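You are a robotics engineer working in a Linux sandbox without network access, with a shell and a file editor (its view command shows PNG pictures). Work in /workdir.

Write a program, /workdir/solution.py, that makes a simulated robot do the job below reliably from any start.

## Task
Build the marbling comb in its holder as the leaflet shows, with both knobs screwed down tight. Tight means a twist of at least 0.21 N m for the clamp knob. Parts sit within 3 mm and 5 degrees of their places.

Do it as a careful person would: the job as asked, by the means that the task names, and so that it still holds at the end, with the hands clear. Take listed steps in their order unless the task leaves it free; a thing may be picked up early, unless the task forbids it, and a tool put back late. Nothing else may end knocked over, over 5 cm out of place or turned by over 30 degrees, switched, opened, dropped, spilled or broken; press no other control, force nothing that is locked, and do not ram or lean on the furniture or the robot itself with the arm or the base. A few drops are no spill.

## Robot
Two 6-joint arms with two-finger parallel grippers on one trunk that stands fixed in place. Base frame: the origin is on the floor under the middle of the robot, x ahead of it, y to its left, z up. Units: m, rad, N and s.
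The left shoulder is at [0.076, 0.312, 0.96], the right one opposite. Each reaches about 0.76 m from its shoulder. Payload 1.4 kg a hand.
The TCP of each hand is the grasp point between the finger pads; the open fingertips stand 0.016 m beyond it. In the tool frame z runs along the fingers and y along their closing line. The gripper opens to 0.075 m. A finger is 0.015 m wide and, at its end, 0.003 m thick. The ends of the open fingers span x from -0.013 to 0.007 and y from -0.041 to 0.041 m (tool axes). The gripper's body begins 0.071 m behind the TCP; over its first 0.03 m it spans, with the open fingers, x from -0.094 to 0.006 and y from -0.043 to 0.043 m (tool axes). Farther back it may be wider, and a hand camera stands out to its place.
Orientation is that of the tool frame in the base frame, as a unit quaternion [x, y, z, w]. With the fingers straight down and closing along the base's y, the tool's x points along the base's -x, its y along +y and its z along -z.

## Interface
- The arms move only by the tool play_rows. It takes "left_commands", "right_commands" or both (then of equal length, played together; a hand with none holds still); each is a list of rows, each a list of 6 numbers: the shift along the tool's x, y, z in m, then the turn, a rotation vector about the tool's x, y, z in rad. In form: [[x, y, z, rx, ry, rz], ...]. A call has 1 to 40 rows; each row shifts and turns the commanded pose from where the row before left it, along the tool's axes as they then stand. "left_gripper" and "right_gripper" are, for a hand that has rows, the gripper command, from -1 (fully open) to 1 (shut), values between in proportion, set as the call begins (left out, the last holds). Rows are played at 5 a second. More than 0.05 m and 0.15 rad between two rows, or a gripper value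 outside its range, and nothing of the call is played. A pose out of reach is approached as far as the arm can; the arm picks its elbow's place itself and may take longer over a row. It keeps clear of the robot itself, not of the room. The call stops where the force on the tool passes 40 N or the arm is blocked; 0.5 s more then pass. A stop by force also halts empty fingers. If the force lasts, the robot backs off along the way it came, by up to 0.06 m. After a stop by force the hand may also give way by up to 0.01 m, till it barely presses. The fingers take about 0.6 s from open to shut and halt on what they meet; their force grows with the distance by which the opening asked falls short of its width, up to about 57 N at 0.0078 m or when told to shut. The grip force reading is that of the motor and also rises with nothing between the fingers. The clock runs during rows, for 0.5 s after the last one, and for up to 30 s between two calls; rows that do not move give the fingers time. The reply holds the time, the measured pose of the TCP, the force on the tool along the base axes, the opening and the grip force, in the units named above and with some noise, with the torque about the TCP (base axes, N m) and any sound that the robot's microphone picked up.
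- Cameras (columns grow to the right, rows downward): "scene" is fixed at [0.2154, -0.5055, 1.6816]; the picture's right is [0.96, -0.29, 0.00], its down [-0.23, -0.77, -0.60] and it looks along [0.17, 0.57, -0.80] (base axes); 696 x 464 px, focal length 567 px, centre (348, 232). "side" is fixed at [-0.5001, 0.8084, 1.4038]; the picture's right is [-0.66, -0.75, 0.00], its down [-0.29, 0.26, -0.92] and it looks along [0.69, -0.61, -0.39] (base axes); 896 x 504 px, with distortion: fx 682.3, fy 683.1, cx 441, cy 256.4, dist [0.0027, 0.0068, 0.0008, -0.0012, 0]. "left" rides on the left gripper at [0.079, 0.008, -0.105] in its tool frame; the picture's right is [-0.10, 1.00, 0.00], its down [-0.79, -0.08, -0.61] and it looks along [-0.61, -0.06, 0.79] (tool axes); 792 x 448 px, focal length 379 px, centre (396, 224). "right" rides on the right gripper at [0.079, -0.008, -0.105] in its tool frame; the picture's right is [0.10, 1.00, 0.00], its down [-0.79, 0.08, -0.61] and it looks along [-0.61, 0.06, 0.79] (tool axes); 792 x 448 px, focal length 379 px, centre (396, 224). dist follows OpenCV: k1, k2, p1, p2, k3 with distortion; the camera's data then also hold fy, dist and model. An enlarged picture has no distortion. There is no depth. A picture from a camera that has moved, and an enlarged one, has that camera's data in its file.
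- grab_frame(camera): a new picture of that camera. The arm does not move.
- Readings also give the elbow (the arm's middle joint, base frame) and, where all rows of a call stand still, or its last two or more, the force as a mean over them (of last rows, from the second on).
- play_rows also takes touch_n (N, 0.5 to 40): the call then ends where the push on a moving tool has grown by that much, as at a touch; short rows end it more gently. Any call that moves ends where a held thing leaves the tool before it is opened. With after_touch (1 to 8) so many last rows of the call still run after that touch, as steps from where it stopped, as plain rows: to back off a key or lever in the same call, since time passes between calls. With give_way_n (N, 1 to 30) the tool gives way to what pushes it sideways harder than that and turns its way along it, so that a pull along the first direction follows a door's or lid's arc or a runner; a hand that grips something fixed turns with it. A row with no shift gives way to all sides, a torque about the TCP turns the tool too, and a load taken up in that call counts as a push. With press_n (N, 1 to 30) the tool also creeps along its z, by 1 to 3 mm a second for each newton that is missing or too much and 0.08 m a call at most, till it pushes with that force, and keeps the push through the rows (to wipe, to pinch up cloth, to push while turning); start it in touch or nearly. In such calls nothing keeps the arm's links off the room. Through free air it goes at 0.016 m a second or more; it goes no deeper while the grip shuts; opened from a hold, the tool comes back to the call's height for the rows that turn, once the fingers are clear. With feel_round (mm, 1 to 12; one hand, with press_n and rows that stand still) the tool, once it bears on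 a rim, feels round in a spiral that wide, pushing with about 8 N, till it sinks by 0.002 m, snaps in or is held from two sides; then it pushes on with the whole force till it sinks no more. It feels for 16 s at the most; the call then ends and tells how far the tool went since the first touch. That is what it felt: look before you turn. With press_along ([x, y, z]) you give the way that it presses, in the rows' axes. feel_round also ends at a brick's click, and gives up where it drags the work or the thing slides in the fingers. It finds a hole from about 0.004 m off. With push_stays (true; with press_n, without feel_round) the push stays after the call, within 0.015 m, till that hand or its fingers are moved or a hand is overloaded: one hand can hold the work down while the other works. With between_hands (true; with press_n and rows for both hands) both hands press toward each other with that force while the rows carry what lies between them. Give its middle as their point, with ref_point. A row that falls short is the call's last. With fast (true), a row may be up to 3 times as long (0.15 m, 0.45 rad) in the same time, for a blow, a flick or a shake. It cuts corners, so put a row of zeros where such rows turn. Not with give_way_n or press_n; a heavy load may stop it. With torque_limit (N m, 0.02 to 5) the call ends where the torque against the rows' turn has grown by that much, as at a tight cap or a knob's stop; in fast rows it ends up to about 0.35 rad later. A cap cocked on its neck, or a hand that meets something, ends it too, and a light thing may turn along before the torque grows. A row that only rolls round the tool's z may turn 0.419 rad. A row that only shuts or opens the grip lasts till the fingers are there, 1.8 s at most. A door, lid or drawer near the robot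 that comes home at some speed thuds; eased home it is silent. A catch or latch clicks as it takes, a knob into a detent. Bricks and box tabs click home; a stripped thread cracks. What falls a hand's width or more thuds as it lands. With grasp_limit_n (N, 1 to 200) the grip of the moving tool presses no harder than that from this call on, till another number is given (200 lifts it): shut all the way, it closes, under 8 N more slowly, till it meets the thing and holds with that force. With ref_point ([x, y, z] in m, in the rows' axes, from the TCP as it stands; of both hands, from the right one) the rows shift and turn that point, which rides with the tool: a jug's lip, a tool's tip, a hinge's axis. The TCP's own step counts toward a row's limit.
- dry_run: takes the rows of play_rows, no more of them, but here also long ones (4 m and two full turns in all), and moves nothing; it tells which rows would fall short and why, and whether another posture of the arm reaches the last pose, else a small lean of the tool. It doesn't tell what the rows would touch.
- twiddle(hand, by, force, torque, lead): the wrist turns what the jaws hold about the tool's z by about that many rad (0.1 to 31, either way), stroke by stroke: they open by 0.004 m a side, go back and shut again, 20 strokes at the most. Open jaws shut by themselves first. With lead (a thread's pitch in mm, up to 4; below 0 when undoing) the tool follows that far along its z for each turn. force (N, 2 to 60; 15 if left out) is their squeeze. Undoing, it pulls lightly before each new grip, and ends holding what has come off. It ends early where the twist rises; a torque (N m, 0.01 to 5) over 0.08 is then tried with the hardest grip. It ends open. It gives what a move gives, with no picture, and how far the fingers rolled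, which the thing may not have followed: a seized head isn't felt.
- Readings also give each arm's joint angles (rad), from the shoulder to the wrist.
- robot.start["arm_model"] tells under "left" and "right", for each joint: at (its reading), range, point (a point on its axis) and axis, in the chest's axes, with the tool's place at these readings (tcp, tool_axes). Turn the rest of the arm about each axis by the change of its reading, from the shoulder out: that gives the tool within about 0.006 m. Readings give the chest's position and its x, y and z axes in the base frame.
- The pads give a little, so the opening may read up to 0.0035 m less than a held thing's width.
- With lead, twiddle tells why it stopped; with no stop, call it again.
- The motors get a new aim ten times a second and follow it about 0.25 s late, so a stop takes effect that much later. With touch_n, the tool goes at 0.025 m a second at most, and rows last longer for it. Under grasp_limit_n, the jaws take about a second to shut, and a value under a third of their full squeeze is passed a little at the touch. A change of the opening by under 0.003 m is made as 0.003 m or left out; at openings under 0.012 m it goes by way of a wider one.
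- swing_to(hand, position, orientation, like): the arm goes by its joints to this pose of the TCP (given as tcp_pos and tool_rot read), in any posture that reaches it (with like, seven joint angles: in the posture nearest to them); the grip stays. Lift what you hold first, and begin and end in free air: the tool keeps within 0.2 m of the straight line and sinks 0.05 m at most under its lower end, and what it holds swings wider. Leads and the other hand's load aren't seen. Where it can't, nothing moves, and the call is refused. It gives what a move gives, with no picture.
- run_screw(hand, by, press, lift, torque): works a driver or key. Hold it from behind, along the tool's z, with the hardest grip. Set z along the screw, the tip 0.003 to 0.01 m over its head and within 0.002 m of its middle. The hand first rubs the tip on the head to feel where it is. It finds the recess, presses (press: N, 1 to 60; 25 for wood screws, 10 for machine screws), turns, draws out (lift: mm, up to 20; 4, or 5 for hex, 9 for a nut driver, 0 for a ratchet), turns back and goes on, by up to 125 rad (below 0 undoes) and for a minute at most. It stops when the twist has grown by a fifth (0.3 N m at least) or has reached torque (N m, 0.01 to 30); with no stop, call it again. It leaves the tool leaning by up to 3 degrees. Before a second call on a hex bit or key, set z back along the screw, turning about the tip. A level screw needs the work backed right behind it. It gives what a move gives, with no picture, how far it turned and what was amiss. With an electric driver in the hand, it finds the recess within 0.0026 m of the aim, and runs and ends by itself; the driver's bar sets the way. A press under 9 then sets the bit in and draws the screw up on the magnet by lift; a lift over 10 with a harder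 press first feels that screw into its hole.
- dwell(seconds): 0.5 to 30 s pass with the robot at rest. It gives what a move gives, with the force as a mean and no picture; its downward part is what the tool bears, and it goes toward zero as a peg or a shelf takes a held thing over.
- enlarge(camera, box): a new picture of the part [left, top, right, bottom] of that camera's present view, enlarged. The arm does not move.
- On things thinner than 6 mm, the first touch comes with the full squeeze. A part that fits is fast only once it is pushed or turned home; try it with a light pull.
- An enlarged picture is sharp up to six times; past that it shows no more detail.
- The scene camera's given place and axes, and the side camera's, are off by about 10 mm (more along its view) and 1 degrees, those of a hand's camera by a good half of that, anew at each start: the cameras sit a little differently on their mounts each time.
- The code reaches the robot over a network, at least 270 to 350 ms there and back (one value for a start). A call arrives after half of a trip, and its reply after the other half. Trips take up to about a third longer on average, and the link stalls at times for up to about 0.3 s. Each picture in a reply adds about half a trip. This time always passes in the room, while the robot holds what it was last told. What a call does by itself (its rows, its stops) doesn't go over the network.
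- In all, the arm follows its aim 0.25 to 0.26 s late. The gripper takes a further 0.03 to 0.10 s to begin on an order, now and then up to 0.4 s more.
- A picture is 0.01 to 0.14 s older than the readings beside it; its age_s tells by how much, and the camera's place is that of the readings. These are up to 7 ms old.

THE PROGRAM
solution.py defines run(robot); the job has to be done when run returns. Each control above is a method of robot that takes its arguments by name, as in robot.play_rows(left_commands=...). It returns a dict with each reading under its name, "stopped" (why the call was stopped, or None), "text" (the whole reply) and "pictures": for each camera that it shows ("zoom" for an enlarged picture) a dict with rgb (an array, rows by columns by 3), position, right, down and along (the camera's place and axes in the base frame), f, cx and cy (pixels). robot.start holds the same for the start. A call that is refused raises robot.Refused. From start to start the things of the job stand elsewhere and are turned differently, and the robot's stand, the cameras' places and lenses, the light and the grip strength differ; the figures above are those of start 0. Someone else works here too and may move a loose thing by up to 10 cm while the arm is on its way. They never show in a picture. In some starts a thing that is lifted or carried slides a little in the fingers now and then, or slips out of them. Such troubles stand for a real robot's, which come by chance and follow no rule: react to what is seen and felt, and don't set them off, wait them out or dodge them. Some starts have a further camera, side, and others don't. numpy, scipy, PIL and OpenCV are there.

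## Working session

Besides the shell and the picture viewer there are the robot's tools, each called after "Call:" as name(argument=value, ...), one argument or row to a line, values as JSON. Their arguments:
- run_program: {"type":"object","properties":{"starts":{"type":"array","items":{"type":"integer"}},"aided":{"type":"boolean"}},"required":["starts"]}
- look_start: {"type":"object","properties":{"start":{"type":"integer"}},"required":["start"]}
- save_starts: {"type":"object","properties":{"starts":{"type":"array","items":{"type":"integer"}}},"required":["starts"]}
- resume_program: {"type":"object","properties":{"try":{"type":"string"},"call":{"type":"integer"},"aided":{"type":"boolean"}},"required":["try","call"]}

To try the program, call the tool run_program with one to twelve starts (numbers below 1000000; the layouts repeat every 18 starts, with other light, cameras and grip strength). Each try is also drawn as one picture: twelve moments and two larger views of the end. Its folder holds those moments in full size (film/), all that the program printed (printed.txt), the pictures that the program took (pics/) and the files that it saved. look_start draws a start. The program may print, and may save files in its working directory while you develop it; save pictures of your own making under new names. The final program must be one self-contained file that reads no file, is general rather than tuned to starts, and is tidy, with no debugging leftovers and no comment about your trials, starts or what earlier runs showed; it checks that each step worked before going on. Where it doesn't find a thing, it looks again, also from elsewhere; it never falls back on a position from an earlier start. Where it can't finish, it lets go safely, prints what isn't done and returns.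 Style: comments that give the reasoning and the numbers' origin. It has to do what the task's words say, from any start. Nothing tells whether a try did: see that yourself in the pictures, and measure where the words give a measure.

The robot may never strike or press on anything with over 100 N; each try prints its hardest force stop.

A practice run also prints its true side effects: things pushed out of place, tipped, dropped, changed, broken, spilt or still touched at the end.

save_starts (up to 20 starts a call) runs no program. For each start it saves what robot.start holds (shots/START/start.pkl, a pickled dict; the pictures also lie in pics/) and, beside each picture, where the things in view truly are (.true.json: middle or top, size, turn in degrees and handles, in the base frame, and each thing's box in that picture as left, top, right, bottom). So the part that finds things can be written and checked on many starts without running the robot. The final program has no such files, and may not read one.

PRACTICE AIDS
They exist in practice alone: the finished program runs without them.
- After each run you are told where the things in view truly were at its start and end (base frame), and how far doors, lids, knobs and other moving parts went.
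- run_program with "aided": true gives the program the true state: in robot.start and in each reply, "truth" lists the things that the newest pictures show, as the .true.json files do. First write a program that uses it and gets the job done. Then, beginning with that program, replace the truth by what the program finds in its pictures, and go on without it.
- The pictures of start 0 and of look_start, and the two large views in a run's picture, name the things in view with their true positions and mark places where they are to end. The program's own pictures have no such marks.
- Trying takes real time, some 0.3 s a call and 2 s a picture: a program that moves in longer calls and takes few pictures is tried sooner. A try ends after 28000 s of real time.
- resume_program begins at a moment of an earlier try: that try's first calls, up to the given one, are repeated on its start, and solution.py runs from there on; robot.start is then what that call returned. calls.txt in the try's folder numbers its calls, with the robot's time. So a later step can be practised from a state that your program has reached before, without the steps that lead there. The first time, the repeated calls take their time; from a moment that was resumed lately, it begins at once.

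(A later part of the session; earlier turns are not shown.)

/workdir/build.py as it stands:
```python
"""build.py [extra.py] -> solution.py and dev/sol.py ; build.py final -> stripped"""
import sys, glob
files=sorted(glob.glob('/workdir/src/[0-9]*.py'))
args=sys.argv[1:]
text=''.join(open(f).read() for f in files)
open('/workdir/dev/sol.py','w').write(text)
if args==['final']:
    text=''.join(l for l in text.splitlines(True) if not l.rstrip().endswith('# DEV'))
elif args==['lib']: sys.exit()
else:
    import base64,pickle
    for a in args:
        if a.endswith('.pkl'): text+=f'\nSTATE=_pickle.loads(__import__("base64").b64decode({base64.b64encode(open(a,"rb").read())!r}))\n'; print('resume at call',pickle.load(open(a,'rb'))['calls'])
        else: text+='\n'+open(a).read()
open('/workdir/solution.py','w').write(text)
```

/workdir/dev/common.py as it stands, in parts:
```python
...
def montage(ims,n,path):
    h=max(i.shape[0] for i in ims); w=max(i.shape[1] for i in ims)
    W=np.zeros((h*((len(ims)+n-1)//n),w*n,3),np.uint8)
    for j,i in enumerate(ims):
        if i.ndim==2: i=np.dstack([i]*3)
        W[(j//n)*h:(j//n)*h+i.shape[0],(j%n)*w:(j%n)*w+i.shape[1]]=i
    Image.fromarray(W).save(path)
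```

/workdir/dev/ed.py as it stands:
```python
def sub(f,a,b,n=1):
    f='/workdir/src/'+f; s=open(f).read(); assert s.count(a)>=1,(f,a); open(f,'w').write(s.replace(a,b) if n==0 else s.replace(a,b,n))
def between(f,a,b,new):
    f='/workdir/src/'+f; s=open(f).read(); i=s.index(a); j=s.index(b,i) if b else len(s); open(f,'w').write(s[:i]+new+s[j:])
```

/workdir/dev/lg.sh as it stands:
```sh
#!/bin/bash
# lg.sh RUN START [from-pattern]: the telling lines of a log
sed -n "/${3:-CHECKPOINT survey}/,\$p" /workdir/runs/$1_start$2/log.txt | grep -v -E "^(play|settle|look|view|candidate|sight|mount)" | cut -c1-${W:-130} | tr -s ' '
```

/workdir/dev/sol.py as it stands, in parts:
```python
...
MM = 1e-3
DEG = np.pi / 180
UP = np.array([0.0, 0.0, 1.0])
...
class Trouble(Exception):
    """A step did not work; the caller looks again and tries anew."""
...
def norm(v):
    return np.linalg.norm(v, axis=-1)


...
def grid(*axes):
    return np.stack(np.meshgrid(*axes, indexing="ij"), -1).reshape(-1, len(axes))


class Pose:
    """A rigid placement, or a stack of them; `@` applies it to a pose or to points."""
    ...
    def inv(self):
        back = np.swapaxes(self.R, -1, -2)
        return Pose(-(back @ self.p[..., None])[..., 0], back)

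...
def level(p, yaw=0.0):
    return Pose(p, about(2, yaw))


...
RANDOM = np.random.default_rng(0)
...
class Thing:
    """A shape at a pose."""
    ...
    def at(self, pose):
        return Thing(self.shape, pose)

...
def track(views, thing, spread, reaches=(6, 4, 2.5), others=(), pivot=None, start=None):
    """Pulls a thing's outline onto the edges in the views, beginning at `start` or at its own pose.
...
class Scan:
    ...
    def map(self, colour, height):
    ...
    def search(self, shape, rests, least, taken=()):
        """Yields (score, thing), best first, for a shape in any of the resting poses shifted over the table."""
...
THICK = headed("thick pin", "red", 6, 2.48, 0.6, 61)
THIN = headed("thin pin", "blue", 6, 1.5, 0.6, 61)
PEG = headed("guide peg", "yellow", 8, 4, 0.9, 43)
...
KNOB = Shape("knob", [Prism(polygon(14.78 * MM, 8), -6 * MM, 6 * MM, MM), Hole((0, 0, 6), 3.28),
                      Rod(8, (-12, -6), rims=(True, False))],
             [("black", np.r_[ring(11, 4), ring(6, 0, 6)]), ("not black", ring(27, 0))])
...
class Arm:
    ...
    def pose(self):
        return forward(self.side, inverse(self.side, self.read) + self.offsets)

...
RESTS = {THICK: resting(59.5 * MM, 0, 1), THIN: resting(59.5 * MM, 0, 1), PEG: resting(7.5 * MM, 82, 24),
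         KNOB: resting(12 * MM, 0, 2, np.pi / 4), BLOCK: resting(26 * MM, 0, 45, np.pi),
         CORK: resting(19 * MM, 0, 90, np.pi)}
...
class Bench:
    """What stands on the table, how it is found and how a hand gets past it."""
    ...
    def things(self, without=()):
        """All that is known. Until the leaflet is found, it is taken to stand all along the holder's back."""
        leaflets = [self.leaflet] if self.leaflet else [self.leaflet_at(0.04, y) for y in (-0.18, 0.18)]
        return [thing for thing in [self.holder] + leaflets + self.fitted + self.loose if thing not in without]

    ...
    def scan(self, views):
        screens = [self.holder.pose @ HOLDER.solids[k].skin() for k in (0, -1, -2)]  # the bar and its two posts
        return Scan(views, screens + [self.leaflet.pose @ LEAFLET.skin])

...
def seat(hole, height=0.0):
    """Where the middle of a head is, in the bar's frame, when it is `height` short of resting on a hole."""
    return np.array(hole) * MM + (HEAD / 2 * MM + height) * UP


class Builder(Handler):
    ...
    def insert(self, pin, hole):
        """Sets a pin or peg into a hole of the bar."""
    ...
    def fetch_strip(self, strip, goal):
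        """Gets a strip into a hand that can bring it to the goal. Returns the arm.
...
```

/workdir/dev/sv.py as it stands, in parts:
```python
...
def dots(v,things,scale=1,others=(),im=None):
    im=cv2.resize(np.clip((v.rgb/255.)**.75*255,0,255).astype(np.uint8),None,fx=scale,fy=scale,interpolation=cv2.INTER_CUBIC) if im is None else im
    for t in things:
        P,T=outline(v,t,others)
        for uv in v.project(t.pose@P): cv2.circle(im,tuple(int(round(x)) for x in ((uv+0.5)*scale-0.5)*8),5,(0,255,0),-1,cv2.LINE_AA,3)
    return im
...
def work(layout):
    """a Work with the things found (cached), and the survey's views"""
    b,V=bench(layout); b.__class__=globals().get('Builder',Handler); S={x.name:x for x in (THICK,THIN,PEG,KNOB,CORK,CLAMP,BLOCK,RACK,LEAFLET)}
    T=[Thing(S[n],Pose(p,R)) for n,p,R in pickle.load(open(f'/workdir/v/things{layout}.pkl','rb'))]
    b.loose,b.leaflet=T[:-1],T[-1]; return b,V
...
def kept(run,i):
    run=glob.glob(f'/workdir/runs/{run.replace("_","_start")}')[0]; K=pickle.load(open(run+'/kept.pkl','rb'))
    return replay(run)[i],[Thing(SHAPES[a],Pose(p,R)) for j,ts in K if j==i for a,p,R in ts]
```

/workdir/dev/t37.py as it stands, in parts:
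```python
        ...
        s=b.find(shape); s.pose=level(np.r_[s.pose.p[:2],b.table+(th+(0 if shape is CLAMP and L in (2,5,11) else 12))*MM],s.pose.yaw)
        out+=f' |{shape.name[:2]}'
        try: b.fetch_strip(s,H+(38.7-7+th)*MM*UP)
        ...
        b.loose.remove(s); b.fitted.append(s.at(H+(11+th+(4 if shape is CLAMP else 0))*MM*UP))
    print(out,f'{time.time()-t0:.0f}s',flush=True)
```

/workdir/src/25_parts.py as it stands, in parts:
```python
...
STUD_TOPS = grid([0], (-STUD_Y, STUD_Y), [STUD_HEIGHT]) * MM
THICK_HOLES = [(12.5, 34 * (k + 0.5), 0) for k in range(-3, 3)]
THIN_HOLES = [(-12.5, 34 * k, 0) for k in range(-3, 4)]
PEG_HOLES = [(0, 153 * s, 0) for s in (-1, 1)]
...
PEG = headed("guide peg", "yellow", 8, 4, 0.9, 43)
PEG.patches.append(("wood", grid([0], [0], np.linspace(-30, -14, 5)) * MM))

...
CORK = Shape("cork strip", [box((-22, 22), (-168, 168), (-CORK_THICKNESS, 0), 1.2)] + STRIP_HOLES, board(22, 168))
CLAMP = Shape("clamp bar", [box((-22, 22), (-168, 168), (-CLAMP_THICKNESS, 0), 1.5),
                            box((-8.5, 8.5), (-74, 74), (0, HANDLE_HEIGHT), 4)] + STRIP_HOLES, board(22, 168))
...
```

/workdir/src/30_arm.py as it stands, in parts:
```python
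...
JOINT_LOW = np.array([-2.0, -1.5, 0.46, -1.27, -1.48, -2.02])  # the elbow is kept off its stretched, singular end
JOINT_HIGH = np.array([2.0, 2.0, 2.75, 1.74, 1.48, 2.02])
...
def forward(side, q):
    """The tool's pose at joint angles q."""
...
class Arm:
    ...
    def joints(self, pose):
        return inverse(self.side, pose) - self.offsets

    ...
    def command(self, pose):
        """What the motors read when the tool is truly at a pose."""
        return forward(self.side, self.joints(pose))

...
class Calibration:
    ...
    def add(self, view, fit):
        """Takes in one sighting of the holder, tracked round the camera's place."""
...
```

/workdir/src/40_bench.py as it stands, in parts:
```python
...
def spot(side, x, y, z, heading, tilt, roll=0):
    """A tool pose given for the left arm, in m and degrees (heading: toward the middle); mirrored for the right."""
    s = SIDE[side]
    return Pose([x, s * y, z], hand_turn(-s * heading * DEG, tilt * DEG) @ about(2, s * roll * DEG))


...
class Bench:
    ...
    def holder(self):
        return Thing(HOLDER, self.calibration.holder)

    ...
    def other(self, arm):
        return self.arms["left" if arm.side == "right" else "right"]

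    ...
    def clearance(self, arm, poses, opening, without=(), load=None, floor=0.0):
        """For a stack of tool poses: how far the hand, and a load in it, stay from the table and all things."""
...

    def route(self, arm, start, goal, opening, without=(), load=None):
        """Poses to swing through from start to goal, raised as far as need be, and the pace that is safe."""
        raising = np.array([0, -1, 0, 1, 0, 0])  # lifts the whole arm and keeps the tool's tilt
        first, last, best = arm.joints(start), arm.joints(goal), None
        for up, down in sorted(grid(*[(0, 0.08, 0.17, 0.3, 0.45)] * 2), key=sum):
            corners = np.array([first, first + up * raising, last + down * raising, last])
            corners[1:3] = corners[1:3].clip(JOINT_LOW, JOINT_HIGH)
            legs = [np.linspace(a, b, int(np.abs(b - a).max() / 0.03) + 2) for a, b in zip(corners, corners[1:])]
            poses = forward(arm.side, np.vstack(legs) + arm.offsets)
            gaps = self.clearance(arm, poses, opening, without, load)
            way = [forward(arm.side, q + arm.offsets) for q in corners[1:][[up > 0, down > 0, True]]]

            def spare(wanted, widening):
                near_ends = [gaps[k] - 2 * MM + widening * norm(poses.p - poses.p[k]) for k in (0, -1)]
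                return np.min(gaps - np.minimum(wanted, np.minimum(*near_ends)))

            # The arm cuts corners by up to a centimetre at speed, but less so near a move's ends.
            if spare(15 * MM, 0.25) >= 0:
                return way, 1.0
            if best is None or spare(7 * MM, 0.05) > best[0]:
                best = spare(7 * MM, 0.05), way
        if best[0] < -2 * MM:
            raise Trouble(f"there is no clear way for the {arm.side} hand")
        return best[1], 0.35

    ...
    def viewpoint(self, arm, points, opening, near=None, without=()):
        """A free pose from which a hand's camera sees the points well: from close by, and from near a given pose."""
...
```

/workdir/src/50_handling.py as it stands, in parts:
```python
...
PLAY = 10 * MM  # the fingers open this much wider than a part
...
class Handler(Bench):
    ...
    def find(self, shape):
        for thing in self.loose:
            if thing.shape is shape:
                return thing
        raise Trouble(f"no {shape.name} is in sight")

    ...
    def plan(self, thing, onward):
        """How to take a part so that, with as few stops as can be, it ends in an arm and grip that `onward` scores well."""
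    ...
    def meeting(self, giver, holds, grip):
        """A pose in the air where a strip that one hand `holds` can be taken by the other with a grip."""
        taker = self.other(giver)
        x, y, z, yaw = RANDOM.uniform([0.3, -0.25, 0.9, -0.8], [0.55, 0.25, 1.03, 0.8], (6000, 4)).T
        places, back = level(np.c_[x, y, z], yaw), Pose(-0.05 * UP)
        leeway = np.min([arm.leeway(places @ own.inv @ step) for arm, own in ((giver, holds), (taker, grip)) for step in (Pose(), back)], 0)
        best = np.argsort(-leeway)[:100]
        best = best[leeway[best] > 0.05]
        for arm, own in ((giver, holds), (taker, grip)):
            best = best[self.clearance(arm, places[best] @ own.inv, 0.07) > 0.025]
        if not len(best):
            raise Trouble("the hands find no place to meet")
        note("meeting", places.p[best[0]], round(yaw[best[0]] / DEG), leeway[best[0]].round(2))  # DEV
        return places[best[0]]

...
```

Call:
run_program(
  starts=[7,15,12,5],
)

```text
start 7: the program ran to its end; ended at 216 s after 101 calls; force stops 0; side effects: comb cork is still touched; picture: runs/018_start7/film.png
truly, at the start (base frame, m): thin pin middle [0.344, 0.284, 0.774], turned 94.0 degrees; thick pin middle [0.347, 0.244, 0.774], turned 94.0 degrees; thin pin middle [0.384, 0.286, 0.774], turned 94.0 degrees; guide peg middle [0.563, 0.323, 0.746], turned -158.0 degrees; thick pin middle [0.425, 0.29, 0.774], turned 94.0 degrees; thin pin middle [0.427, 0.249, 0.774], turned 94.0 degrees; thick pin middle [0.464, 0.291, 0.774], turned 94.0 degrees; thin pin middle [0.466, 0.251, 0.774], turned 94.0 degrees; thick pin middle [0.437, -0.191, 0.774], turned 77.0 degrees; thin pin middle [0.429, -0.23, 0.774], turned 77.0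 degrees; guide peg middle [0.305, 0.035, 0.746], turned 137.0 degrees; thick pin middle [0.467, -0.241, 0.774], turned 77.0 degrees; thin pin middle [0.516, -0.208, 0.774], turned 77.0 degrees; thick pin middle [0.506, -0.249, 0.774], turned 77.0 degrees; thin pin middle [0.556, -0.218, 0.774], turned 77.0 degrees; cork strip middle [0.461, 0.017, 0.754], turned -95.0 degrees
truly, at the end (base frame, m): thin pin middle [0.344, 0.284, 0.774], turned 94.0 degrees; thick pin middle [0.347, 0.244, 0.774], turned 94.0 degrees; thin pin middle [0.384, 0.286, 0.774], turned 94.0 degrees; guide peg middle [0.576, 0.183, 0.802], turned 74.0 degrees; thick pin middle [0.425, 0.29, 0.774], turned 94.0 degrees; thin pin middle [0.427, 0.249, 0.774], turned 94.0 degrees; thick pin middle [0.464, 0.291, 0.774], turned 94.0 degrees; thin pin middle [0.466, 0.251, 0.774], turned 94.0 degrees; thick pin middle [0.437, -0.191, 0.774], turned 77.0 degrees; thin pin middle [0.429, -0.23, 0.774], turned 77.0 degrees; guide peg middle [0.575, -0.124, 0.802], turned 120.0 degrees; thick pin middle [0.467, -0.241, 0.774], turned 77.0 degrees; thin pin middle [0.516, -0.208, 0.774], turned 77.0 degrees; thick pin middle [0.506, -0.249, 0.774], turned 77.0 degrees; thin pin middle [0.556, -0.218, 0.774], turned 77.0 degrees; cork strip middle [0.447, -0.215, 0.902], turned -116.0 degrees
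there is no clear way for the left hand

start 15: the program ran to its end; ended at 316 s after 153 calls; force stops 0; side effects: comb handle is still touched; picture: runs/018_start15/film.png
truly, at the start (base frame, m): thin pin middle [0.452, 0.241, 0.774], turned 90.0 degrees; thick pin middle [0.452, 0.201, 0.774], turned 90.0 degrees; thin pin middle [0.492, 0.241, 0.774], turned 90.0 degrees; guide peg middle [0.368, 0.074, 0.746], turned 157.0 degrees; thick pin middle [0.533, 0.242, 0.774], turned 90.0 degrees; thin pin middle [0.532, 0.201, 0.774], turned 90.0 degrees; thick pin middle [0.572, 0.241, 0.774], turned 90.0 degrees; thin pin middle [0.572, 0.201, 0.774], turned 90.0 degrees; thick pin middle [0.471, -0.301, 0.774], turned 98.0 degrees; thin pin middle [0.478, -0.34, 0.774], turned 98.0 degrees; guide peg middle [0.391, -0.245, 0.746], turned -14.0 degrees; thick pin middle [0.517, -0.336, 0.774], turned 98.0 degrees; thin pin middle [0.552, -0.289, 0.774], turned 98.0 degrees; thick pin middle [0.557, -0.331, 0.774], turned 98.0 degrees; thin pin middle [0.592, -0.285, 0.774], turned 98.0 degrees; cork strip middle [0.505, 0.001, 0.754], turned -91.0 degrees
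truly, at the end (base frame, m): thin pin middle [0.452, 0.241, 0.774], turned 90.0 degrees; thick pin middle [0.452, 0.201, 0.774], turned 90.0 degrees; thin pin middle [0.492, 0.241, 0.774], turned 90.0 degrees; guide peg middle [0.626, 0.133, 0.801], turned 40.0 degrees; thick pin middle [0.533, 0.242, 0.774], turned 90.0 degrees; thin pin middle [0.532, 0.201, 0.774], turned 90.0 degrees; thick pin middle [0.572, 0.241, 0.774], turned 90.0 degrees; thin pin middle [0.572, 0.201, 0.774], turned 90.0 degrees; thick pin middle [0.471, -0.301, 0.774], turned 98.0 degrees; thin pin middle [0.478, -0.34, 0.774], turned 98.0 degrees; guide peg middle [0.624, -0.173, 0.801], turned 67.0 degrees; thick pin middle [0.517, -0.336, 0.774], turned 98.0 degrees; thin pin middle [0.552, -0.289, 0.774], turned 98.0 degrees; thick pin middle [0.557, -0.331, 0.774], turned 98.0 degrees; thin pin middle [0.592, -0.285, 0.774], turned 98.0 degrees; cork strip middle [0.625, -0.019, 0.825], turned -90.0 degrees
there is no clear way for the right hand

start 12: the program ran to its end; ended at 146 s after 62 calls; force stops 0; side effects: none; picture: runs/018_start12/film.png
truly, at the start (base frame, m): thin pin middle [0.487, 0.236, 0.774], turned 99.0 degrees; thick pin middle [0.493, 0.197, 0.774], turned 99.0 degrees; thin pin middle [0.527, 0.242, 0.774], turned 99.0 degrees; guide peg middle [0.544, 0.312, 0.746], turned 51.0 degrees; thick pin middle [0.567, 0.249, 0.774], turned 99.0 degrees; thin pin middle [0.572, 0.209, 0.774], turned 99.0 degrees; thick pin middle [0.606, 0.254, 0.774], turned 99.0 degrees; thin pin middle [0.612, 0.214, 0.774], turned 99.0 degrees; thick pin middle [0.448, -0.321, 0.774], turned 94.0 degrees; thin pin middle [0.452, -0.36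, 0.774], turned 94.0 degrees; guide peg middle [0.421, -0.118, 0.746], turned 2.0 degrees; thick pin middle [0.491, -0.36, 0.774], turned 94.0 degrees; thin pin middle [0.529, -0.315, 0.774], turned 94.0 degrees; thick pin middle [0.531, -0.357, 0.774], turned 94.0 degrees; thin pin middle [0.57, -0.314, 0.774], turned 94.0 degrees; cork strip middle [0.563, -0.112, 0.754], turned -93.0 degrees
truly, at the end (base frame, m): thin pin middle [0.487, 0.236, 0.774], turned 99.0 degrees; thick pin middle [0.493, 0.197, 0.774], turned 99.0 degrees; thin pin middle [0.527, 0.242, 0.774], turned 99.0 degrees; guide peg middle [0.544, 0.312, 0.746], turned 51.0 degrees; thick pin middle [0.567, 0.249, 0.774], turned 99.0 degrees; thin pin middle [0.572, 0.209, 0.774], turned 99.0 degrees; thick pin middle [0.606, 0.254, 0.774], turned 99.0 degrees; thin pin middle [0.612, 0.214, 0.774], turned 99.0 degrees; thick pin middle [0.448, -0.321, 0.774], turned 94.0 degrees; thin pin middle [0.452, -0.36, 0.774], turned 94.0 degrees; guide peg middle [0.675, -0.222, 0.802], turned 104.0 degrees; thick pin middle [0.491, -0.36, 0.774], turned 94.0 degrees; thin pin middle [0.529, -0.315, 0.774], turned 94.0 degrees; thick pin middle [0.531, -0.357, 0.774], turned 94.0 degrees; thin pin middle [0.57, -0.314, 0.774], turned 94.0 degrees; cork strip middle [0.563, -0.112, 0.754], turned -93.0 degrees
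a guide peg is not where it was

start 5: the program ran to its end; ended at 279 s after 130 calls; force stops 0; side effects: comb cork is still touched; picture: runs/018_start5/film.png
truly, at the start (base frame, m): thin pin middle [0.395, 0.298, 0.774], turned 52.0 degrees; thick pin middle [0.37, 0.267, 0.774], turned 52.0 degrees; thin pin middle [0.427, 0.274, 0.774], turned 52.0 degrees; guide peg middle [0.512, 0.092, 0.746], turned -116.0 degrees; thick pin middle [0.46, 0.249, 0.774], turned 52.0 degrees; thin pin middle [0.434, 0.218, 0.774], turned 52.0 degrees; thick pin middle [0.49, 0.225, 0.774], turned 52.0 degrees; thin pin middle [0.465, 0.193, 0.774], turned 52.0 degrees; thick pin middle [0.371, -0.232, 0.774], turned 89.0 degrees; thin pin middle [0.372, -0.271, 0.774], turned 89.0 degrees; guide peg middle [0.607, -0.255, 0.746], turned -50.0 degrees; thick pin middle [0.411, -0.274, 0.774], turned 89.0 degrees; thin pin middle [0.452, -0.232, 0.774], turned 89.0 degrees; thick pin middle [0.451, -0.274, 0.774], turned 89.0 degrees; thin pin middle [0.493, -0.234, 0.774], turned 89.0 degrees; cork strip middle [0.437, -0.013, 0.754], turned -90.0 degrees
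truly, at the end (base frame, m): thin pin middle [0.395, 0.298, 0.774], turned 52.0 degrees; thick pin middle [0.37, 0.267, 0.774], turned 52.0 degrees; thin pin middle [0.427, 0.274, 0.774], turned 52.0 degrees; guide peg middle [0.575, 0.135, 0.802], turned 30.0 degrees; thick pin middle [0.46, 0.249, 0.774], turned 52.0 degrees; thin pin middle [0.434, 0.218, 0.774], turned 52.0 degrees; thick pin middle [0.49, 0.225, 0.774], turned 52.0 degrees; thin pin middle [0.465, 0.193, 0.774], turned 52.0 degrees; thick pin middle [0.371, -0.232, 0.774], turned 89.0 degrees; thin pin middle [0.372, -0.271, 0.774], turned 89.0 degrees; guide peg middle [0.575, -0.172, 0.802], turned 131.0 degrees; thick pin middle [0.411, -0.274, 0.774], turned 89.0 degrees; thin pin middle [0.452, -0.232, 0.774], turned 89.0 degrees; thick pin middle [0.451, -0.274, 0.774], turned 89.0 degrees; thin pin middle [0.493, -0.234, 0.774], turned 89.0 degrees; cork strip middle [0.383, 0.247, 0.905], turned -54.0 degrees
there is no clear way for the right hand
```

```bash
cd /workdir; dev/lg.sh 018 15 "CHECKPOINT pegs"; echo; dev/lg.sh 018 7 "CHECKPOINT pegs"; echo; dev/lg.sh 018 5 "CHECKPOINT pegs"; echo; dev/lg.sh 018 12 | tail -12; cd dev; python -c "
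from sv import *
ims=[cv2.imread(sorted(glob.glob(f'/workdir/runs/018_start{s}/film/*'))[-1])[:,:,::-1] for s in (7,15,5)]
v,T=kept('018_12',pickle.load(open('/workdir/runs/018_start12/kept.pkl','rb'))[-1][0]); ims.append(dots(v,T,696/v.size[0])[::-1,::-1])
montage(ims,2,'/workdir/v/k.png')"
```

```text
CHECKPOINT pegs 97
inspect cork strip 0.99 228 0.87 [-0.2 0.7 0.9 0.3 0.4 0. ] z 16.2
PLAN cork strip right 0.81 [ 0. -39.5948 7.9294] [ 116. -116. -21.] None
took cork strip 44.0 43.2
face [-6. 30. -2.] -10 1.0 0.87
meeting [ 0.4882 -0.2327 0.9325] -43 0.35
passed 4.0 3.1
CHECKPOINT overcork 120
in hand 0.92 218 [ 3. -2.3 -0.6 0.8 -0.1 -0.2]
bar 0.96 187 [ 1.3 -0.3 1.2] [ 0.1 0.1 -0.3]
in hand 0.9 214 [-0.5 -0.3 0.5 0.1 -0.2 0. ]
bar 0.95 208 [-0. 0.3 -0.1] [-0.1 -0. -0.1]
off [[-0.1, -0.3, 4.1], [-0.8, -0.3, 4.7]]
in hand 0.93 222 [-0.2 -0.1 0.2 0. 0.1 -0. ]
bar 0.95 220 [-0. -0. 0.1] [ 0. -0. 0.1]
off [[-0.1, 0.1, 1.9], [-0.5, 0.1, 2.4]]
in [[-0.7, -0.4, -6.8], [-1.0, -0.4, -6.9]] [-1.2 0.2 0.9]
in hand 0.92 221 [0.4 0.6 0. 0.1 0. 0.1]
bar 0.94 164 [-0.2 0.1 0. ] [-0. 0.1 -0.1]
seen [[0.2, 0.2, -7.0], [-0.8, 0.2, -6.7]]
laid 0.83 205 [ 1.5 0.5 1. 0.2 0.5 -0.1]
CHECKPOINT cork 141
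inspect clamp bar 0.99 206 0.33 [-1. -2.5 1.3 -0.4 0.3 0.2] z 25.0
PLAN clamp bar left 0.67 [-0. 40. 19.3] [-127. -127. 0.] None
took clamp bar 17.0 17.5
face [ -6. -30. 7.5] 0 -1.0 0.77
meeting [0.3106 0.232 0.9012] 27 0.24
TROUBLE there is no clear way for the right hand

CHECKPOINT pegs 90
inspect cork strip 1.0 271 0.85 [ 1. -2.9 1.8 -0.6 0.7 0. ] z 15.8
PLAN cork strip right 0.79 [ 0. -79.5948 7.9294] [ 116. -116. -21.] None
took cork strip 44.0 43.3
face [-6. -0. -2.] 10 1.0 0.92
meeting [ 0.4352 -0.2212 0.9024] -27 0.44
TROUBLE there is no clear way for the left hand

CHECKPOINT pegs 120
inspect cork strip 0.86 215 0.87 [ 2. 6. -0.8 0.1 -0.5 -0.1] z 13.3
PLAN cork strip left 0.72 [ -0. 120. 6.8] [-127. -127. 0.] None
took cork strip 44.0 43.5
face [-6. 0. -2.] -10 -1.0 0.92
meeting [0.3693 0.2461 0.9041] 37 0.31
TROUBLE there is no clear way for the right hand

PLAN guide peg right 0.8 [-10.5424 -0. 6.7162] [ -0. -123. -0.] None
took guide peg 16.0 14.6
in hand 0.87 153 [-0.2 -0.5 0. ] tip [-0.9 -0.2 -0.3]
bar 0.96 145 [-0.2 -0.6 0.8] [-0.3 -0.2 -0.1]
in hand 0.88 153 [ 0. -0.2 -0. ] tip [0. 0. 0.]
bar 0.95 142 [ 0. -0.6 0.8] [-0. -0. -0.1]
off [0.2 0.2 1.5]
in [ 0.4 -0.7 -5.2]
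down [ 0.1 -0.5 -21. ]
seated 0.93 198 [ 0. -0. -0.1 0. -0.1 -0. ]
inspect guide peg 0.54 107 0.38 [ 0.3 -6.1 0.4 0.4 -1.6 26.5] z 8.3
TROUBLE a guide peg is not where it was
```

View /workdir/v/k.png

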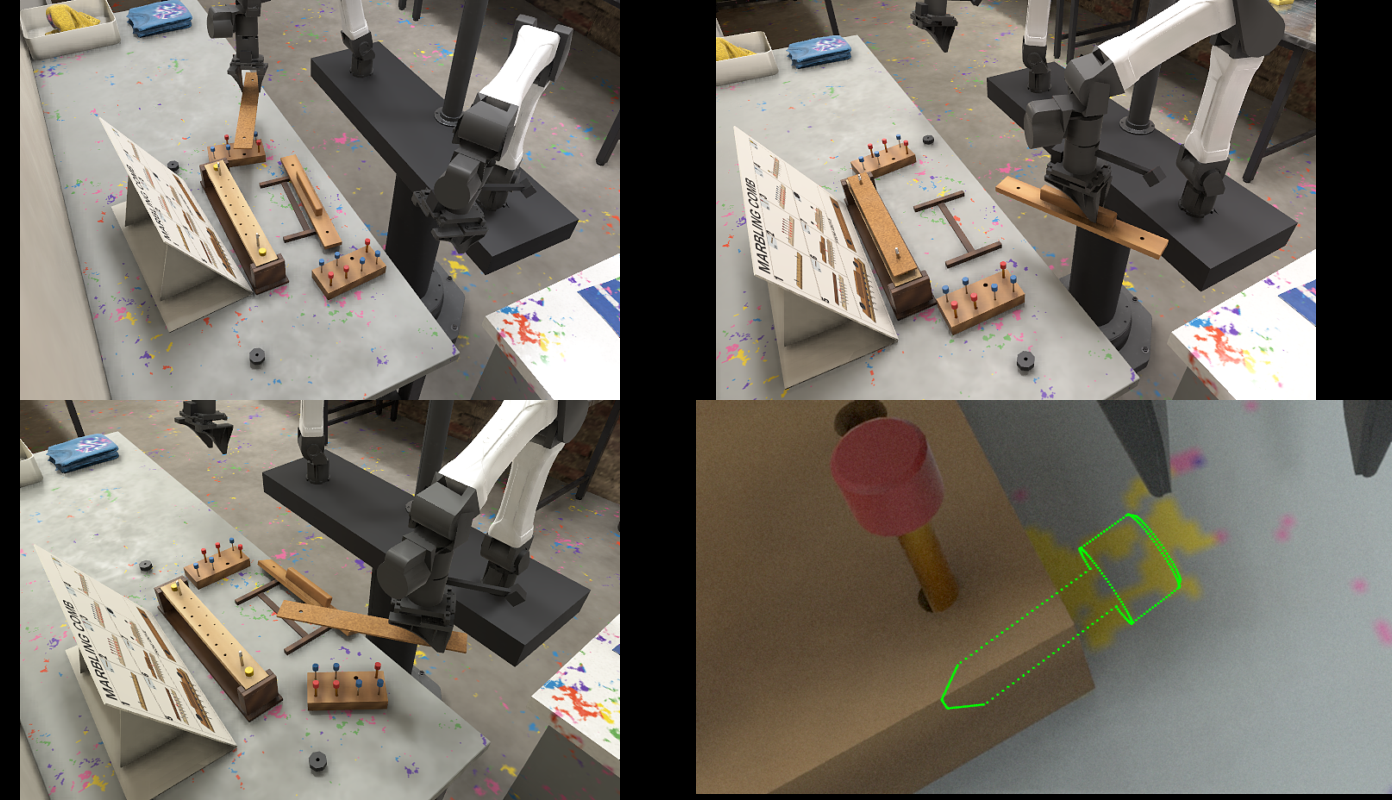

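```bash
cd /workdir && grep -h "candidate guide" runs/01[78]_start*/log.txt | cut -c10-; cd dev; cat > t39.py <<'E'
from sv import *
import sol
for L in map(int,sys.argv[1:]):
    b,V=work(L); known=list(b.loose); scan=b.scan(V); out=f'{L}'
    for shape,n in ((PEG,2),(KNOB,2),(THICK,6),(THIN,7)):
        rests=[rest + b.table * UP for rest in RESTS[shape]]; out+=' |'
        for i,(score,thing) in enumerate(itertools.islice(scan.search(shape,rests,0.03),n+2)):
            fit=track(V,thing,[3*MM,3*MM,1.5*MM,DEG,DEG,12*DEG],(3,2),[b.holder],thing.pose.p)
            if i>=n-2: out+=f' {score:.2f}/{fit.share:.2f}'+(' :' if i==n-1 else '')
    print(out,flush=True)
E
(OMP_NUM_THREADS=1 python t39.py 0 1 2 3 4 5 6 7 8 > o1.txt 2>&1 &  OMP_NUM_THREADS=1 python t39.py 9 10 11 12 13 14 15 16 17 > o2.txt 2>&1; wait); cat o1.txt o2.txt
```

```text
 guide peg 0.37 0.66 1607 [-240. -242.  -64.] -104
 guide peg 0.26 0.59 1689 [-253.  108.  -64.] 65
 guide peg 0.37 0.63 3219 [-81.  41. -64.] 179
 guide peg 0.35 0.66 1643 [-196. -318.  -65.] 163
 guide peg 0.43 0.65 1366 [-208. -153.  -64.] 18
 guide peg 0.32 0.63 1872 [-233.  107.  -65.] -58
 guide peg 0.37 0.63 2027 [-260.   17.  -64.] 46
 guide peg 0.31 0.67 1855 [-19. 309. -65.] 115
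 guide peg 0.23 0.58 1860 [-255.  -63.  -63.] -92
 guide peg 0.22 0.51 1784 [-182.  243.  -63.] -104
 guide peg 0.37 0.68 1716 [-240. -242.  -64.] -105
 guide peg 0.26 0.57 1626 [-253.  108.  -64.] 65
 guide peg 0.39 0.66 3224 [-78. 117. -64.] 162
 guide peg 0.26 0.79 1523 [  18. -245.  -63.] -145
 guide peg 0.36 0.58 1853 [-261.   16.  -65.] 46
 guide peg 0.33 0.66 1826 [-19. 308. -65.] 115
0 | 0.34/0.53 0.23/0.70 : 0.21/0.43 0.13/0.43 | 0.73/0.59 0.69/0.51 : 0.50/0.18 0.49/0.21 | 0.65/0.54 0.60/0.56 : | 0.59/0.61 0.59/0.57 : 0.06/0.35
1 | 0.28/0.60 0.27/0.51 : 0.16/0.38 0.13/0.44 | 0.74/0.54 0.74/0.54 : 0.47/0.03 0.46/0.30 | 0.57/0.56 0.56/0.53 : | 0.60/0.57 0.56/0.63 : 0.12/0.36 0.06/0.13
2 | 0.25/0.56 0.23/0.66 : 0.07/0.49 | 0.68/0.37 0.61/0.51 : 0.44/0.26 0.40/0.42 | 0.59/0.58 0.56/0.62 : 0.18/0.38 0.07/0.46 | 0.56/0.54 0.53/0.66 : 0.42/0.19 0.34/0.21
3 | 0.37/0.50 0.35/0.68 : 0.09/0.47 0.08/0.51 | 0.70/0.65 0.68/0.51 : 0.46/0.17 0.45/0.14 | 0.56/0.69 0.55/0.42 : | 0.52/0.58 0.52/0.60 : 0.08/0.33
4 | 0.39/0.61 0.33/0.53 : 0.09/0.37 0.05/0.35 | 0.80/0.59 0.73/0.60 : 0.41/0.26 0.40/0.04 | 0.52/0.59 0.51/0.58 : 0.18/0.42 0.05/0.34 | 0.51/0.57 0.50/0.61 : 0.26/0.47 0.21/0.41
5 | 0.32/0.69 0.16/0.62 : 0.11/0.55 0.10/0.45 | 0.77/0.60 0.74/0.58 : 0.43/0.22 0.42/0.12 | 0.56/0.56 0.51/0.50 : | 0.56/0.66 0.56/0.64 : 0.32/0.60 0.26/0.40
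6 | 0.30/0.53 0.19/0.70 : 0.15/0.41 0.03/0.41 | 0.71/0.45 0.51/0.70 : 0.46/0.21 0.42/0.21 | 0.56/0.58 0.54/0.48 : 0.11/0.39 0.04/0.47 | 0.51/0.56 0.50/0.52 : 0.34/0.51 0.31/0.52
7 | 0.36/0.51 0.32/0.58 : | 0.77/0.70 0.74/0.63 : 0.54/0.33 0.45/0.13 | 0.58/0.63 0.57/0.56 : | 0.50/0.54 0.48/0.65 : 0.06/0.27
8 | 0.20/0.50 0.14/0.53 : 0.13/0.69 0.07/0.37 | 0.83/0.45 0.79/0.56 : 0.45/0.38 0.43/0.50 | 0.67/0.61 0.64/0.57 : | 0.61/0.50 0.61/0.62 : 0.07/0.43
9 | 0.26/0.60 0.23/0.64 : | 0.76/0.56 0.61/0.61 : 0.45/0.19 0.45/0.31 | 0.58/0.59 0.57/0.66 : 0.03/0.48 | 0.53/0.61 0.51/0.61 : 0.12/0.30
10 | 0.26/0.56 0.15/0.46 : | 0.78/0.54 0.77/0.69 : 0.41/0.29 0.41/0.39 | 0.62/0.58 0.62/0.55 : 0.08/0.38 | 0.65/0.55 0.63/0.51 : 0.10/0.23 0.09/0.21
11 | 0.41/0.58 0.24/0.66 : 0.14/0.45 | 0.71/0.59 0.64/0.66 : 0.44/0.22 0.43/0.33 | 0.62/0.61 0.61/0.67 : 0.18/0.47 0.08/0.39 | 0.59/0.55 0.59/0.65 : 0.34/0.47 0.21/0.56
12 | 0.26/0.57 0.22/0.53 : 0.21/0.48 0.09/0.45 | 0.61/0.47 0.61/0.42 : 0.45/0.20 0.42/0.27 | 0.63/0.50 0.58/0.54 : 0.14/0.39 0.12/0.33 | 0.56/0.55 0.54/0.53 : 0.11/0.10
13 | 0.41/0.76 0.20/0.71 : | 0.68/0.65 0.52/0.71 : 0.47/0.10 0.42/0.39 | 0.66/0.64 0.64/0.70 : 0.07/0.20 | 0.65/0.62 0.62/0.61 : 0.27/0.29 0.17/0.40
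14 | 0.22/0.56 0.22/0.78 : 0.13/0.46 | 0.81/0.70 0.56/0.73 : 0.42/0.38 0.41/0.46 | 0.61/0.59 0.59/0.66 : 0.20/0.53 0.16/0.43 | 0.68/0.66 0.66/0.64 : 0.24/0.56 0.14/0.28
15 | 0.34/0.58 0.24/0.57 : | 0.77/0.65 0.75/0.53 : 0.40/0.34 0.40/0.26 | 0.64/0.58 0.62/0.61 : 0.07/0.46 0.04/0.22 | 0.63/0.58 0.58/0.61 : 0.24/0.27 0.21/0.40
16 | 0.46/0.61 0.31/0.60 : 0.10/0.37 0.04/0.38 | 0.68/0.68 0.59/0.57 : 0.46/0.21 0.44/0.36 | 0.64/0.66 0.63/0.55 : | 0.59/0.58 0.53/0.59 : 0.12/0.36 0.06/0.38
17 | 0.46/0.74 0.20/0.58 : 0.04/0.41 | 0.76/0.60 0.67/0.59 : 0.52/0.33 0.43/0.27 | 0.55/0.61 0.55/0.59 : 0.05/0.57 0.03/0.38 | 0.51/0.61 0.49/0.59 : 0.38/0.47 0.31/0.56
```

```bash
cd /workdir && python - <<'E'
import sys; sys.path.insert(0,'dev')
from ed import *
between('40_bench.py',"    def route(","    def go(",'''    def detours(self, arm, first, last):
        """Yields ways between two postures, as their corners in joint space: raised ever higher, then at random."""
        raising = np.array([0, -1, 0, 1, 0, 0])  # lifts the whole arm and keeps the tool's tilt
        for up, down in sorted(grid(*[(0, 0.08, 0.17, 0.3, 0.45)] * 2), key=sum):
            yield [first] + [(q + by * raising).clip(JOINT_LOW, JOINT_HIGH) for q, by in ((first, up), (last, down)) if by] + [last]
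        for spread in np.linspace(0.1, 0.6, 120):
            corners = np.array([first, last]) + 0.15 * raising + spread * RANDOM.normal(size=(2, 6))
            corners = corners.clip(JOINT_LOW + 0.1, JOINT_HIGH - 0.1)
            x, y, z = forward(arm.side, corners).p.T
            if x.min() > 0.25 and np.abs(y).max() < 0.55 and z.max() < 1.15:  # clear of the robot and the room
                yield [first, *corners, last]

    def route(self, arm, start, goal, opening, without=(), load=None):
        """Poses to swing through from start to goal, and the pace that is safe."""
        best = None
        for tried, corners in enumerate(self.detours(arm, arm.joints(start), arm.joints(goal))):
            legs = [np.linspace(a, b, int(np.abs(b - a).max() / 0.03) + 2) for a, b in zip(corners, corners[1:])]
            poses = forward(arm.side, np.vstack(legs) + arm.offsets)
            from_ends = np.array([norm(poses.p - poses.p[k]) for k in (0, -1)])
            # Under way, the hand stays above whatever may have been put on the table unseen.
            gaps = self.clearance(arm, poses, opening, without, load, -np.minimum(0.055, 0.2 * from_ends.min(0)))
            way = [forward(arm.side, q + arm.offsets) for q in corners[1:]]

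            def spare(wanted, widening):
                return np.min(gaps - np.minimum(wanted, (gaps[[0, -1], None] - 2 * MM + widening * from_ends).min(0)))

            # The arm cuts corners by up to a centimetre at speed, but less so near a move's ends.
            if spare(15 * MM, 0.25) >= 0:
                return way, 1.0
            if best is None or spare(7 * MM, 0.05) > best[0]:
                best = spare(7 * MM, 0.05), way
            if tried >= 24 and best[0] >= 0:
                break
        if best[0] < -2 * MM:
            raise Trouble(f"there is no clear way for the {arm.side} hand")
        return best[1], 0.35

''')
sub('50_handling.py',"best = np.argsort(-leeway)[:100]","best = np.argsort(0.1 * np.abs(yaw) + 0.3 * np.abs(y) - np.minimum(leeway, 0.25))[:100]")
sub('25_parts.py','''PEG.patches.append(("wood", grid([0], [0], np.linspace(-30, -14, 5)) * MM))''','''PEG.patches += [("wood", grid([0], [0], np.linspace(-30, -14, 5)) * MM), ("not wood", grid([0], (-11, 11), (-28, -16)) * MM)]''')
E
python build.py lib; cd dev; sed -i 's/for shape,n in ((PEG,2),(KNOB,2),(THICK,6),(THIN,7))/for shape,n in ((PEG,2),)/; s/rests,0.03/rests,0.015/' t39.py
cat > t40.py <<'E'
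from sv import *
for L in map(int,sys.argv[1:]):
    b,V=work(L); t0=time.time(); H=b.holder.pose; out=f'{L}'
    b.loose=[t for t in b.loose if t.shape not in (THICK,THIN,PEG)]
    for shape,holes in ((THICK,THICK_HOLES),(THIN,THIN_HOLES),(PEG,PEG_HOLES)): b.fitted+=[Thing(shape,H@Pose(seat(h))) for h in holes]
    def put(arm,T): arm.read=arm.aim=arm.command(T)
    def go(arm,T,op):
        global out
        way,pace=b.route(arm,arm.pose,T,op,(),arm.load); out+=f' {len(way)}{"s" if pace<1 else ""}'; put(arm,T); arm.opening=op
    P=lambda arm: spot(arm.side,.28,.43,.98,10,12)
    def fetch(t,onward):
        p=b.plan(t,onward)
        if p is None: raise Trouble('none')
        for a in b.arms.values(): put(a,P(a))
        b.at_work={p.arm}; go(p.arm,p.tool+.025*UP,p.width+PLAY); b.loose.remove(t); p.arm.load=t.at(p.grip); put(p.arm,p.tool+.04*UP); return p.arm
    def hand_over(giver,grip,width):
        global out
        m=b.meeting(giver,giver.load.pose,grip); taker=b.other(giver); back=Pose(-.05*UP); out+=f' [{m.p[0]:.2f} {m.p[1]:.2f} {m.p[2]:.2f} {m.yaw/DEG:.0f}]'
        go(giver,m@giver.load.pose.inv,.044); b.at_work.add(taker); go(taker,m@grip.inv@back,width+.028); put(taker,m@grip.inv); taker.load=giver.load.at(grip); giver.load=None
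        put(giver,giver.pose@back); go(giver,P(giver),.06); b.at_work.remove(giver); go(taker,goal@grip.inv+.017*UP,width); b.at_work.add(giver)
        points = H @ (STUD_TOPS[:, None] + np.array([(-4, 0, -15), (0, 0, 23), (-22, 40, 23), (22, -40, 23)]) * MM).reshape(-1, 3)
        go(giver,b.viewpoint(giver,points,0.0),0.0); taker.load=None
    b.fetch,b.hand_over=fetch,hand_over
    for shape,th in ((CORK,4),(CLAMP,11.5)):
        s=b.find(shape); s.pose=level(np.r_[s.pose.p[:2],b.table+(th+(0 if shape is CLAMP and L in (2,5,11) else 12))*MM],s.pose.yaw)
        out+=f' |{shape.name[:2]}'; goal=H+(38.7-7+th)*MM*UP
        try: b.fetch_strip(s,goal)
        except Trouble as e:
            out+=' '+str(e)
            for a in b.arms.values(): a.load=None
        if s in b.loose: b.loose.remove(s)
        b.fitted.append(s.at(H+(11+th+(4 if shape is CLAMP else 0))*MM*UP))
    print(out,f'{time.time()-t0:.0f}s',flush=True)
E
cat > all.sh <<'E'
#!/bin/bash
cd /workdir/dev; (OMP_NUM_THREADS=1 python $1 0 1 2 3 4 5 6 7 8 > o1.txt 2>&1 &  OMP_NUM_THREADS=1 python $1 9 10 11 12 13 14 15 16 17 > o2.txt 2>&1; wait); cat o1.txt o2.txt
E
chmod +x all.sh; ./all.sh t39.py; ./all.sh t40.py
```

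```text
0 | 0.33/0.53 0.19/0.66 : 0.09/0.41
1 | 0.27/0.60 0.26/0.51 : 0.10/0.39 0.09/0.44
2 | 0.24/0.56 0.23/0.66 : 0.06/0.49 0.02/0.41
3 | 0.36/0.50 0.34/0.68 : 0.06/0.51 0.06/0.46
4 | 0.39/0.61 0.33/0.53 : 0.06/0.37 0.04/0.32
5 | 0.30/0.69 0.16/0.62 : 0.06/0.41 0.05/0.56
6 | 0.29/0.53 0.18/0.70 : 0.08/0.46 0.03/0.41
7 | 0.36/0.51 0.30/0.58 :
8 | 0.14/0.53 0.13/0.69 : 0.11/0.42 0.02/0.43
9 | 0.25/0.60 0.23/0.64 :
10 | 0.25/0.56 0.15/0.46 :
11 | 0.41/0.58 0.23/0.66 : 0.06/0.45 0.02/0.47
12 | 0.26/0.57 0.20/0.53 : 0.10/0.48 0.06/0.46
13 | 0.41/0.76 0.20/0.71 :
14 | 0.21/0.68 0.21/0.78 : 0.06/0.46
15 | 0.34/0.58 0.24/0.57 :
16 | 0.46/0.61 0.31/0.60 : 0.08/0.37 0.04/0.38
17 | 0.46/0.74 0.19/0.58 : 0.03/0.41 0.02/0.33
0 |co 1 [0.40 -0.12 0.91 -9] 1 there is no clear way for the left hand |cl 1 [0.34 -0.21 0.91 -15] 1 there is no clear way for the left hand 2s
1 |co 1 [0.33 0.23 0.90 -0] 1 there is no clear way for the right hand |cl 1 [0.33 0.21 0.90 8] 1 there is no clear way for the right hand 2s
2 |co 1 [0.36 -0.17 0.91 -4] 1 3 1 1 1 |cl 1 [0.42 0.01 1.01 -6] 1 3s 1 1 1 3s
3 |co 1 [0.37 0.22 0.91 9] 1 there is no clear way for the right hand |cl 1 [0.32 0.17 0.91 14] 1 there is no clear way for the right hand 2s
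4 |co 1 [0.40 -0.16 0.92 -9] 1 2s 1 1 1 |cl none 1s
5 |co 1 [0.39 -0.11 0.91 -5] 1 there is no clear way for the left hand |cl 1 [0.38 -0.16 0.90 -14] 1 there is no clear way for the left hand 2s
6 |co 1 [0.33 0.01 1.01 2] 1 3 2 1 1 |cl 2 [0.40 -0.04 1.01 2] 1 3 1 1 1 2s
7 |co 1 [0.40 0.24 0.90 13] 1 there is no clear way for the right hand |cl 1 [0.32 0.24 0.90 22] 1 there is no clear way for the right hand 3s
8 |co 1 [0.38 0.19 0.90 -5] 1 there is no clear way for the right hand |cl 1 [0.37 0.22 0.90 6] 1 there is no clear way for the right hand 3s
9 |co 1 [0.36 0.25 0.90 -2] 1 there is no clear way for the right hand |cl 1 [0.37 -0.13 0.90 -9] 1 there is no clear way for the left hand 2s
10 |co 1 [0.44 -0.20 0.90 -7] 1 2s 1 2 1 |cl 1 [0.43 -0.18 0.91 -5] 1 there is no clear way for the left hand 2s
11 |co 1 [0.38 -0.16 0.90 -10] 1 there is no clear way for the left hand |cl 1 [0.33 -0.13 0.90 -10] 1 there is no clear way for the left hand 3s
12 |co 2 [0.39 -0.17 0.91 3] 1 3s 1 2 1 |cl 1 [0.41 -0.16 0.91 -2] 1 2s 1 2 1 3s
13 |co 1 [0.36 -0.20 0.90 3] 1 there is no clear way for the left hand |cl 1 [0.34 -0.20 0.91 -7] 1 there is no clear way for the left hand 2s
14 |co 1 [0.41 -0.19 0.91 2] 1 3s 1 1 1 |cl 2 [0.42 -0.01 1.02 -32] 1 2 1 1 1 3s
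15 |co 1 [0.35 -0.03 1.02 -17] 1 3 3 1 1 |cl none 1s
16 |co 1 [0.36 0.00 1.00 -1] 1 3 2 1 1 |cl 2 [0.35 -0.01 1.03 -7] 1 3s 2 1 1 2s
17 |co 1 [0.34 -0.01 1.01 10] 1 3s 2 1 1 |cl none 1s
```

```bash
cd /workdir/dev; sed -i 's/^        p=b.plan(t,onward)/        b.at_work=set(); p=b.plan(t,onward)/; s/^        try: b.fetch_strip/        b.at_work=set()\n        try: b.fetch_strip/' t40.py; cat > t41.py <<'E'
import sol,sv
from sv import *
old=Bench.route
def route(self,arm,start,goal,opening,without=(),load=None):
    try: return old(self,arm,start,goal,opening,without,load)
    except Trouble:
        q=np.linspace(arm.joints(start),arm.joints(goal),14); P=forward(arm.side,q+arm.offsets); print(q[[0,-1]].round(2)); print(np.c_[P.p,self.clearance(arm,P,opening),self.clearance(arm,P,opening,self.things()[2:])].round(3)); sys.exit()
Bench.route=route
exec(open('t40.py').read())
E
python t41.py 0
```

```text
[[ 0.56 -0.09  1.66  1.43 -0.13  0.64]
 [-1.26  0.92  1.66 -0.99  1.15  1.53]]
[[ 0.28   0.43   0.98   0.04   0.04 ]
 [ 0.334  0.433  0.965  0.04   0.04 ]
 [ 0.389  0.422  0.954  0.04   0.04 ]
 [ 0.442  0.396  0.946  0.04   0.04 ]
 [ 0.489  0.358  0.941  0.04   0.04 ]
 [ 0.525  0.307  0.938  0.04   0.04 ]
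 [ 0.55   0.249  0.937  0.04   0.04 ]
 [ 0.56   0.185  0.937  0.04   0.04 ]
 [ 0.555  0.12   0.936  0.023  0.023]
 [ 0.535  0.058  0.934  0.004  0.004]
 [ 0.502  0.001  0.931 -0.009 -0.009]
 [ 0.458 -0.047  0.926 -0.015 -0.015]
 [ 0.405 -0.084  0.918  0.001  0.001]
 [ 0.347 -0.109  0.907  0.019  0.019]]
```

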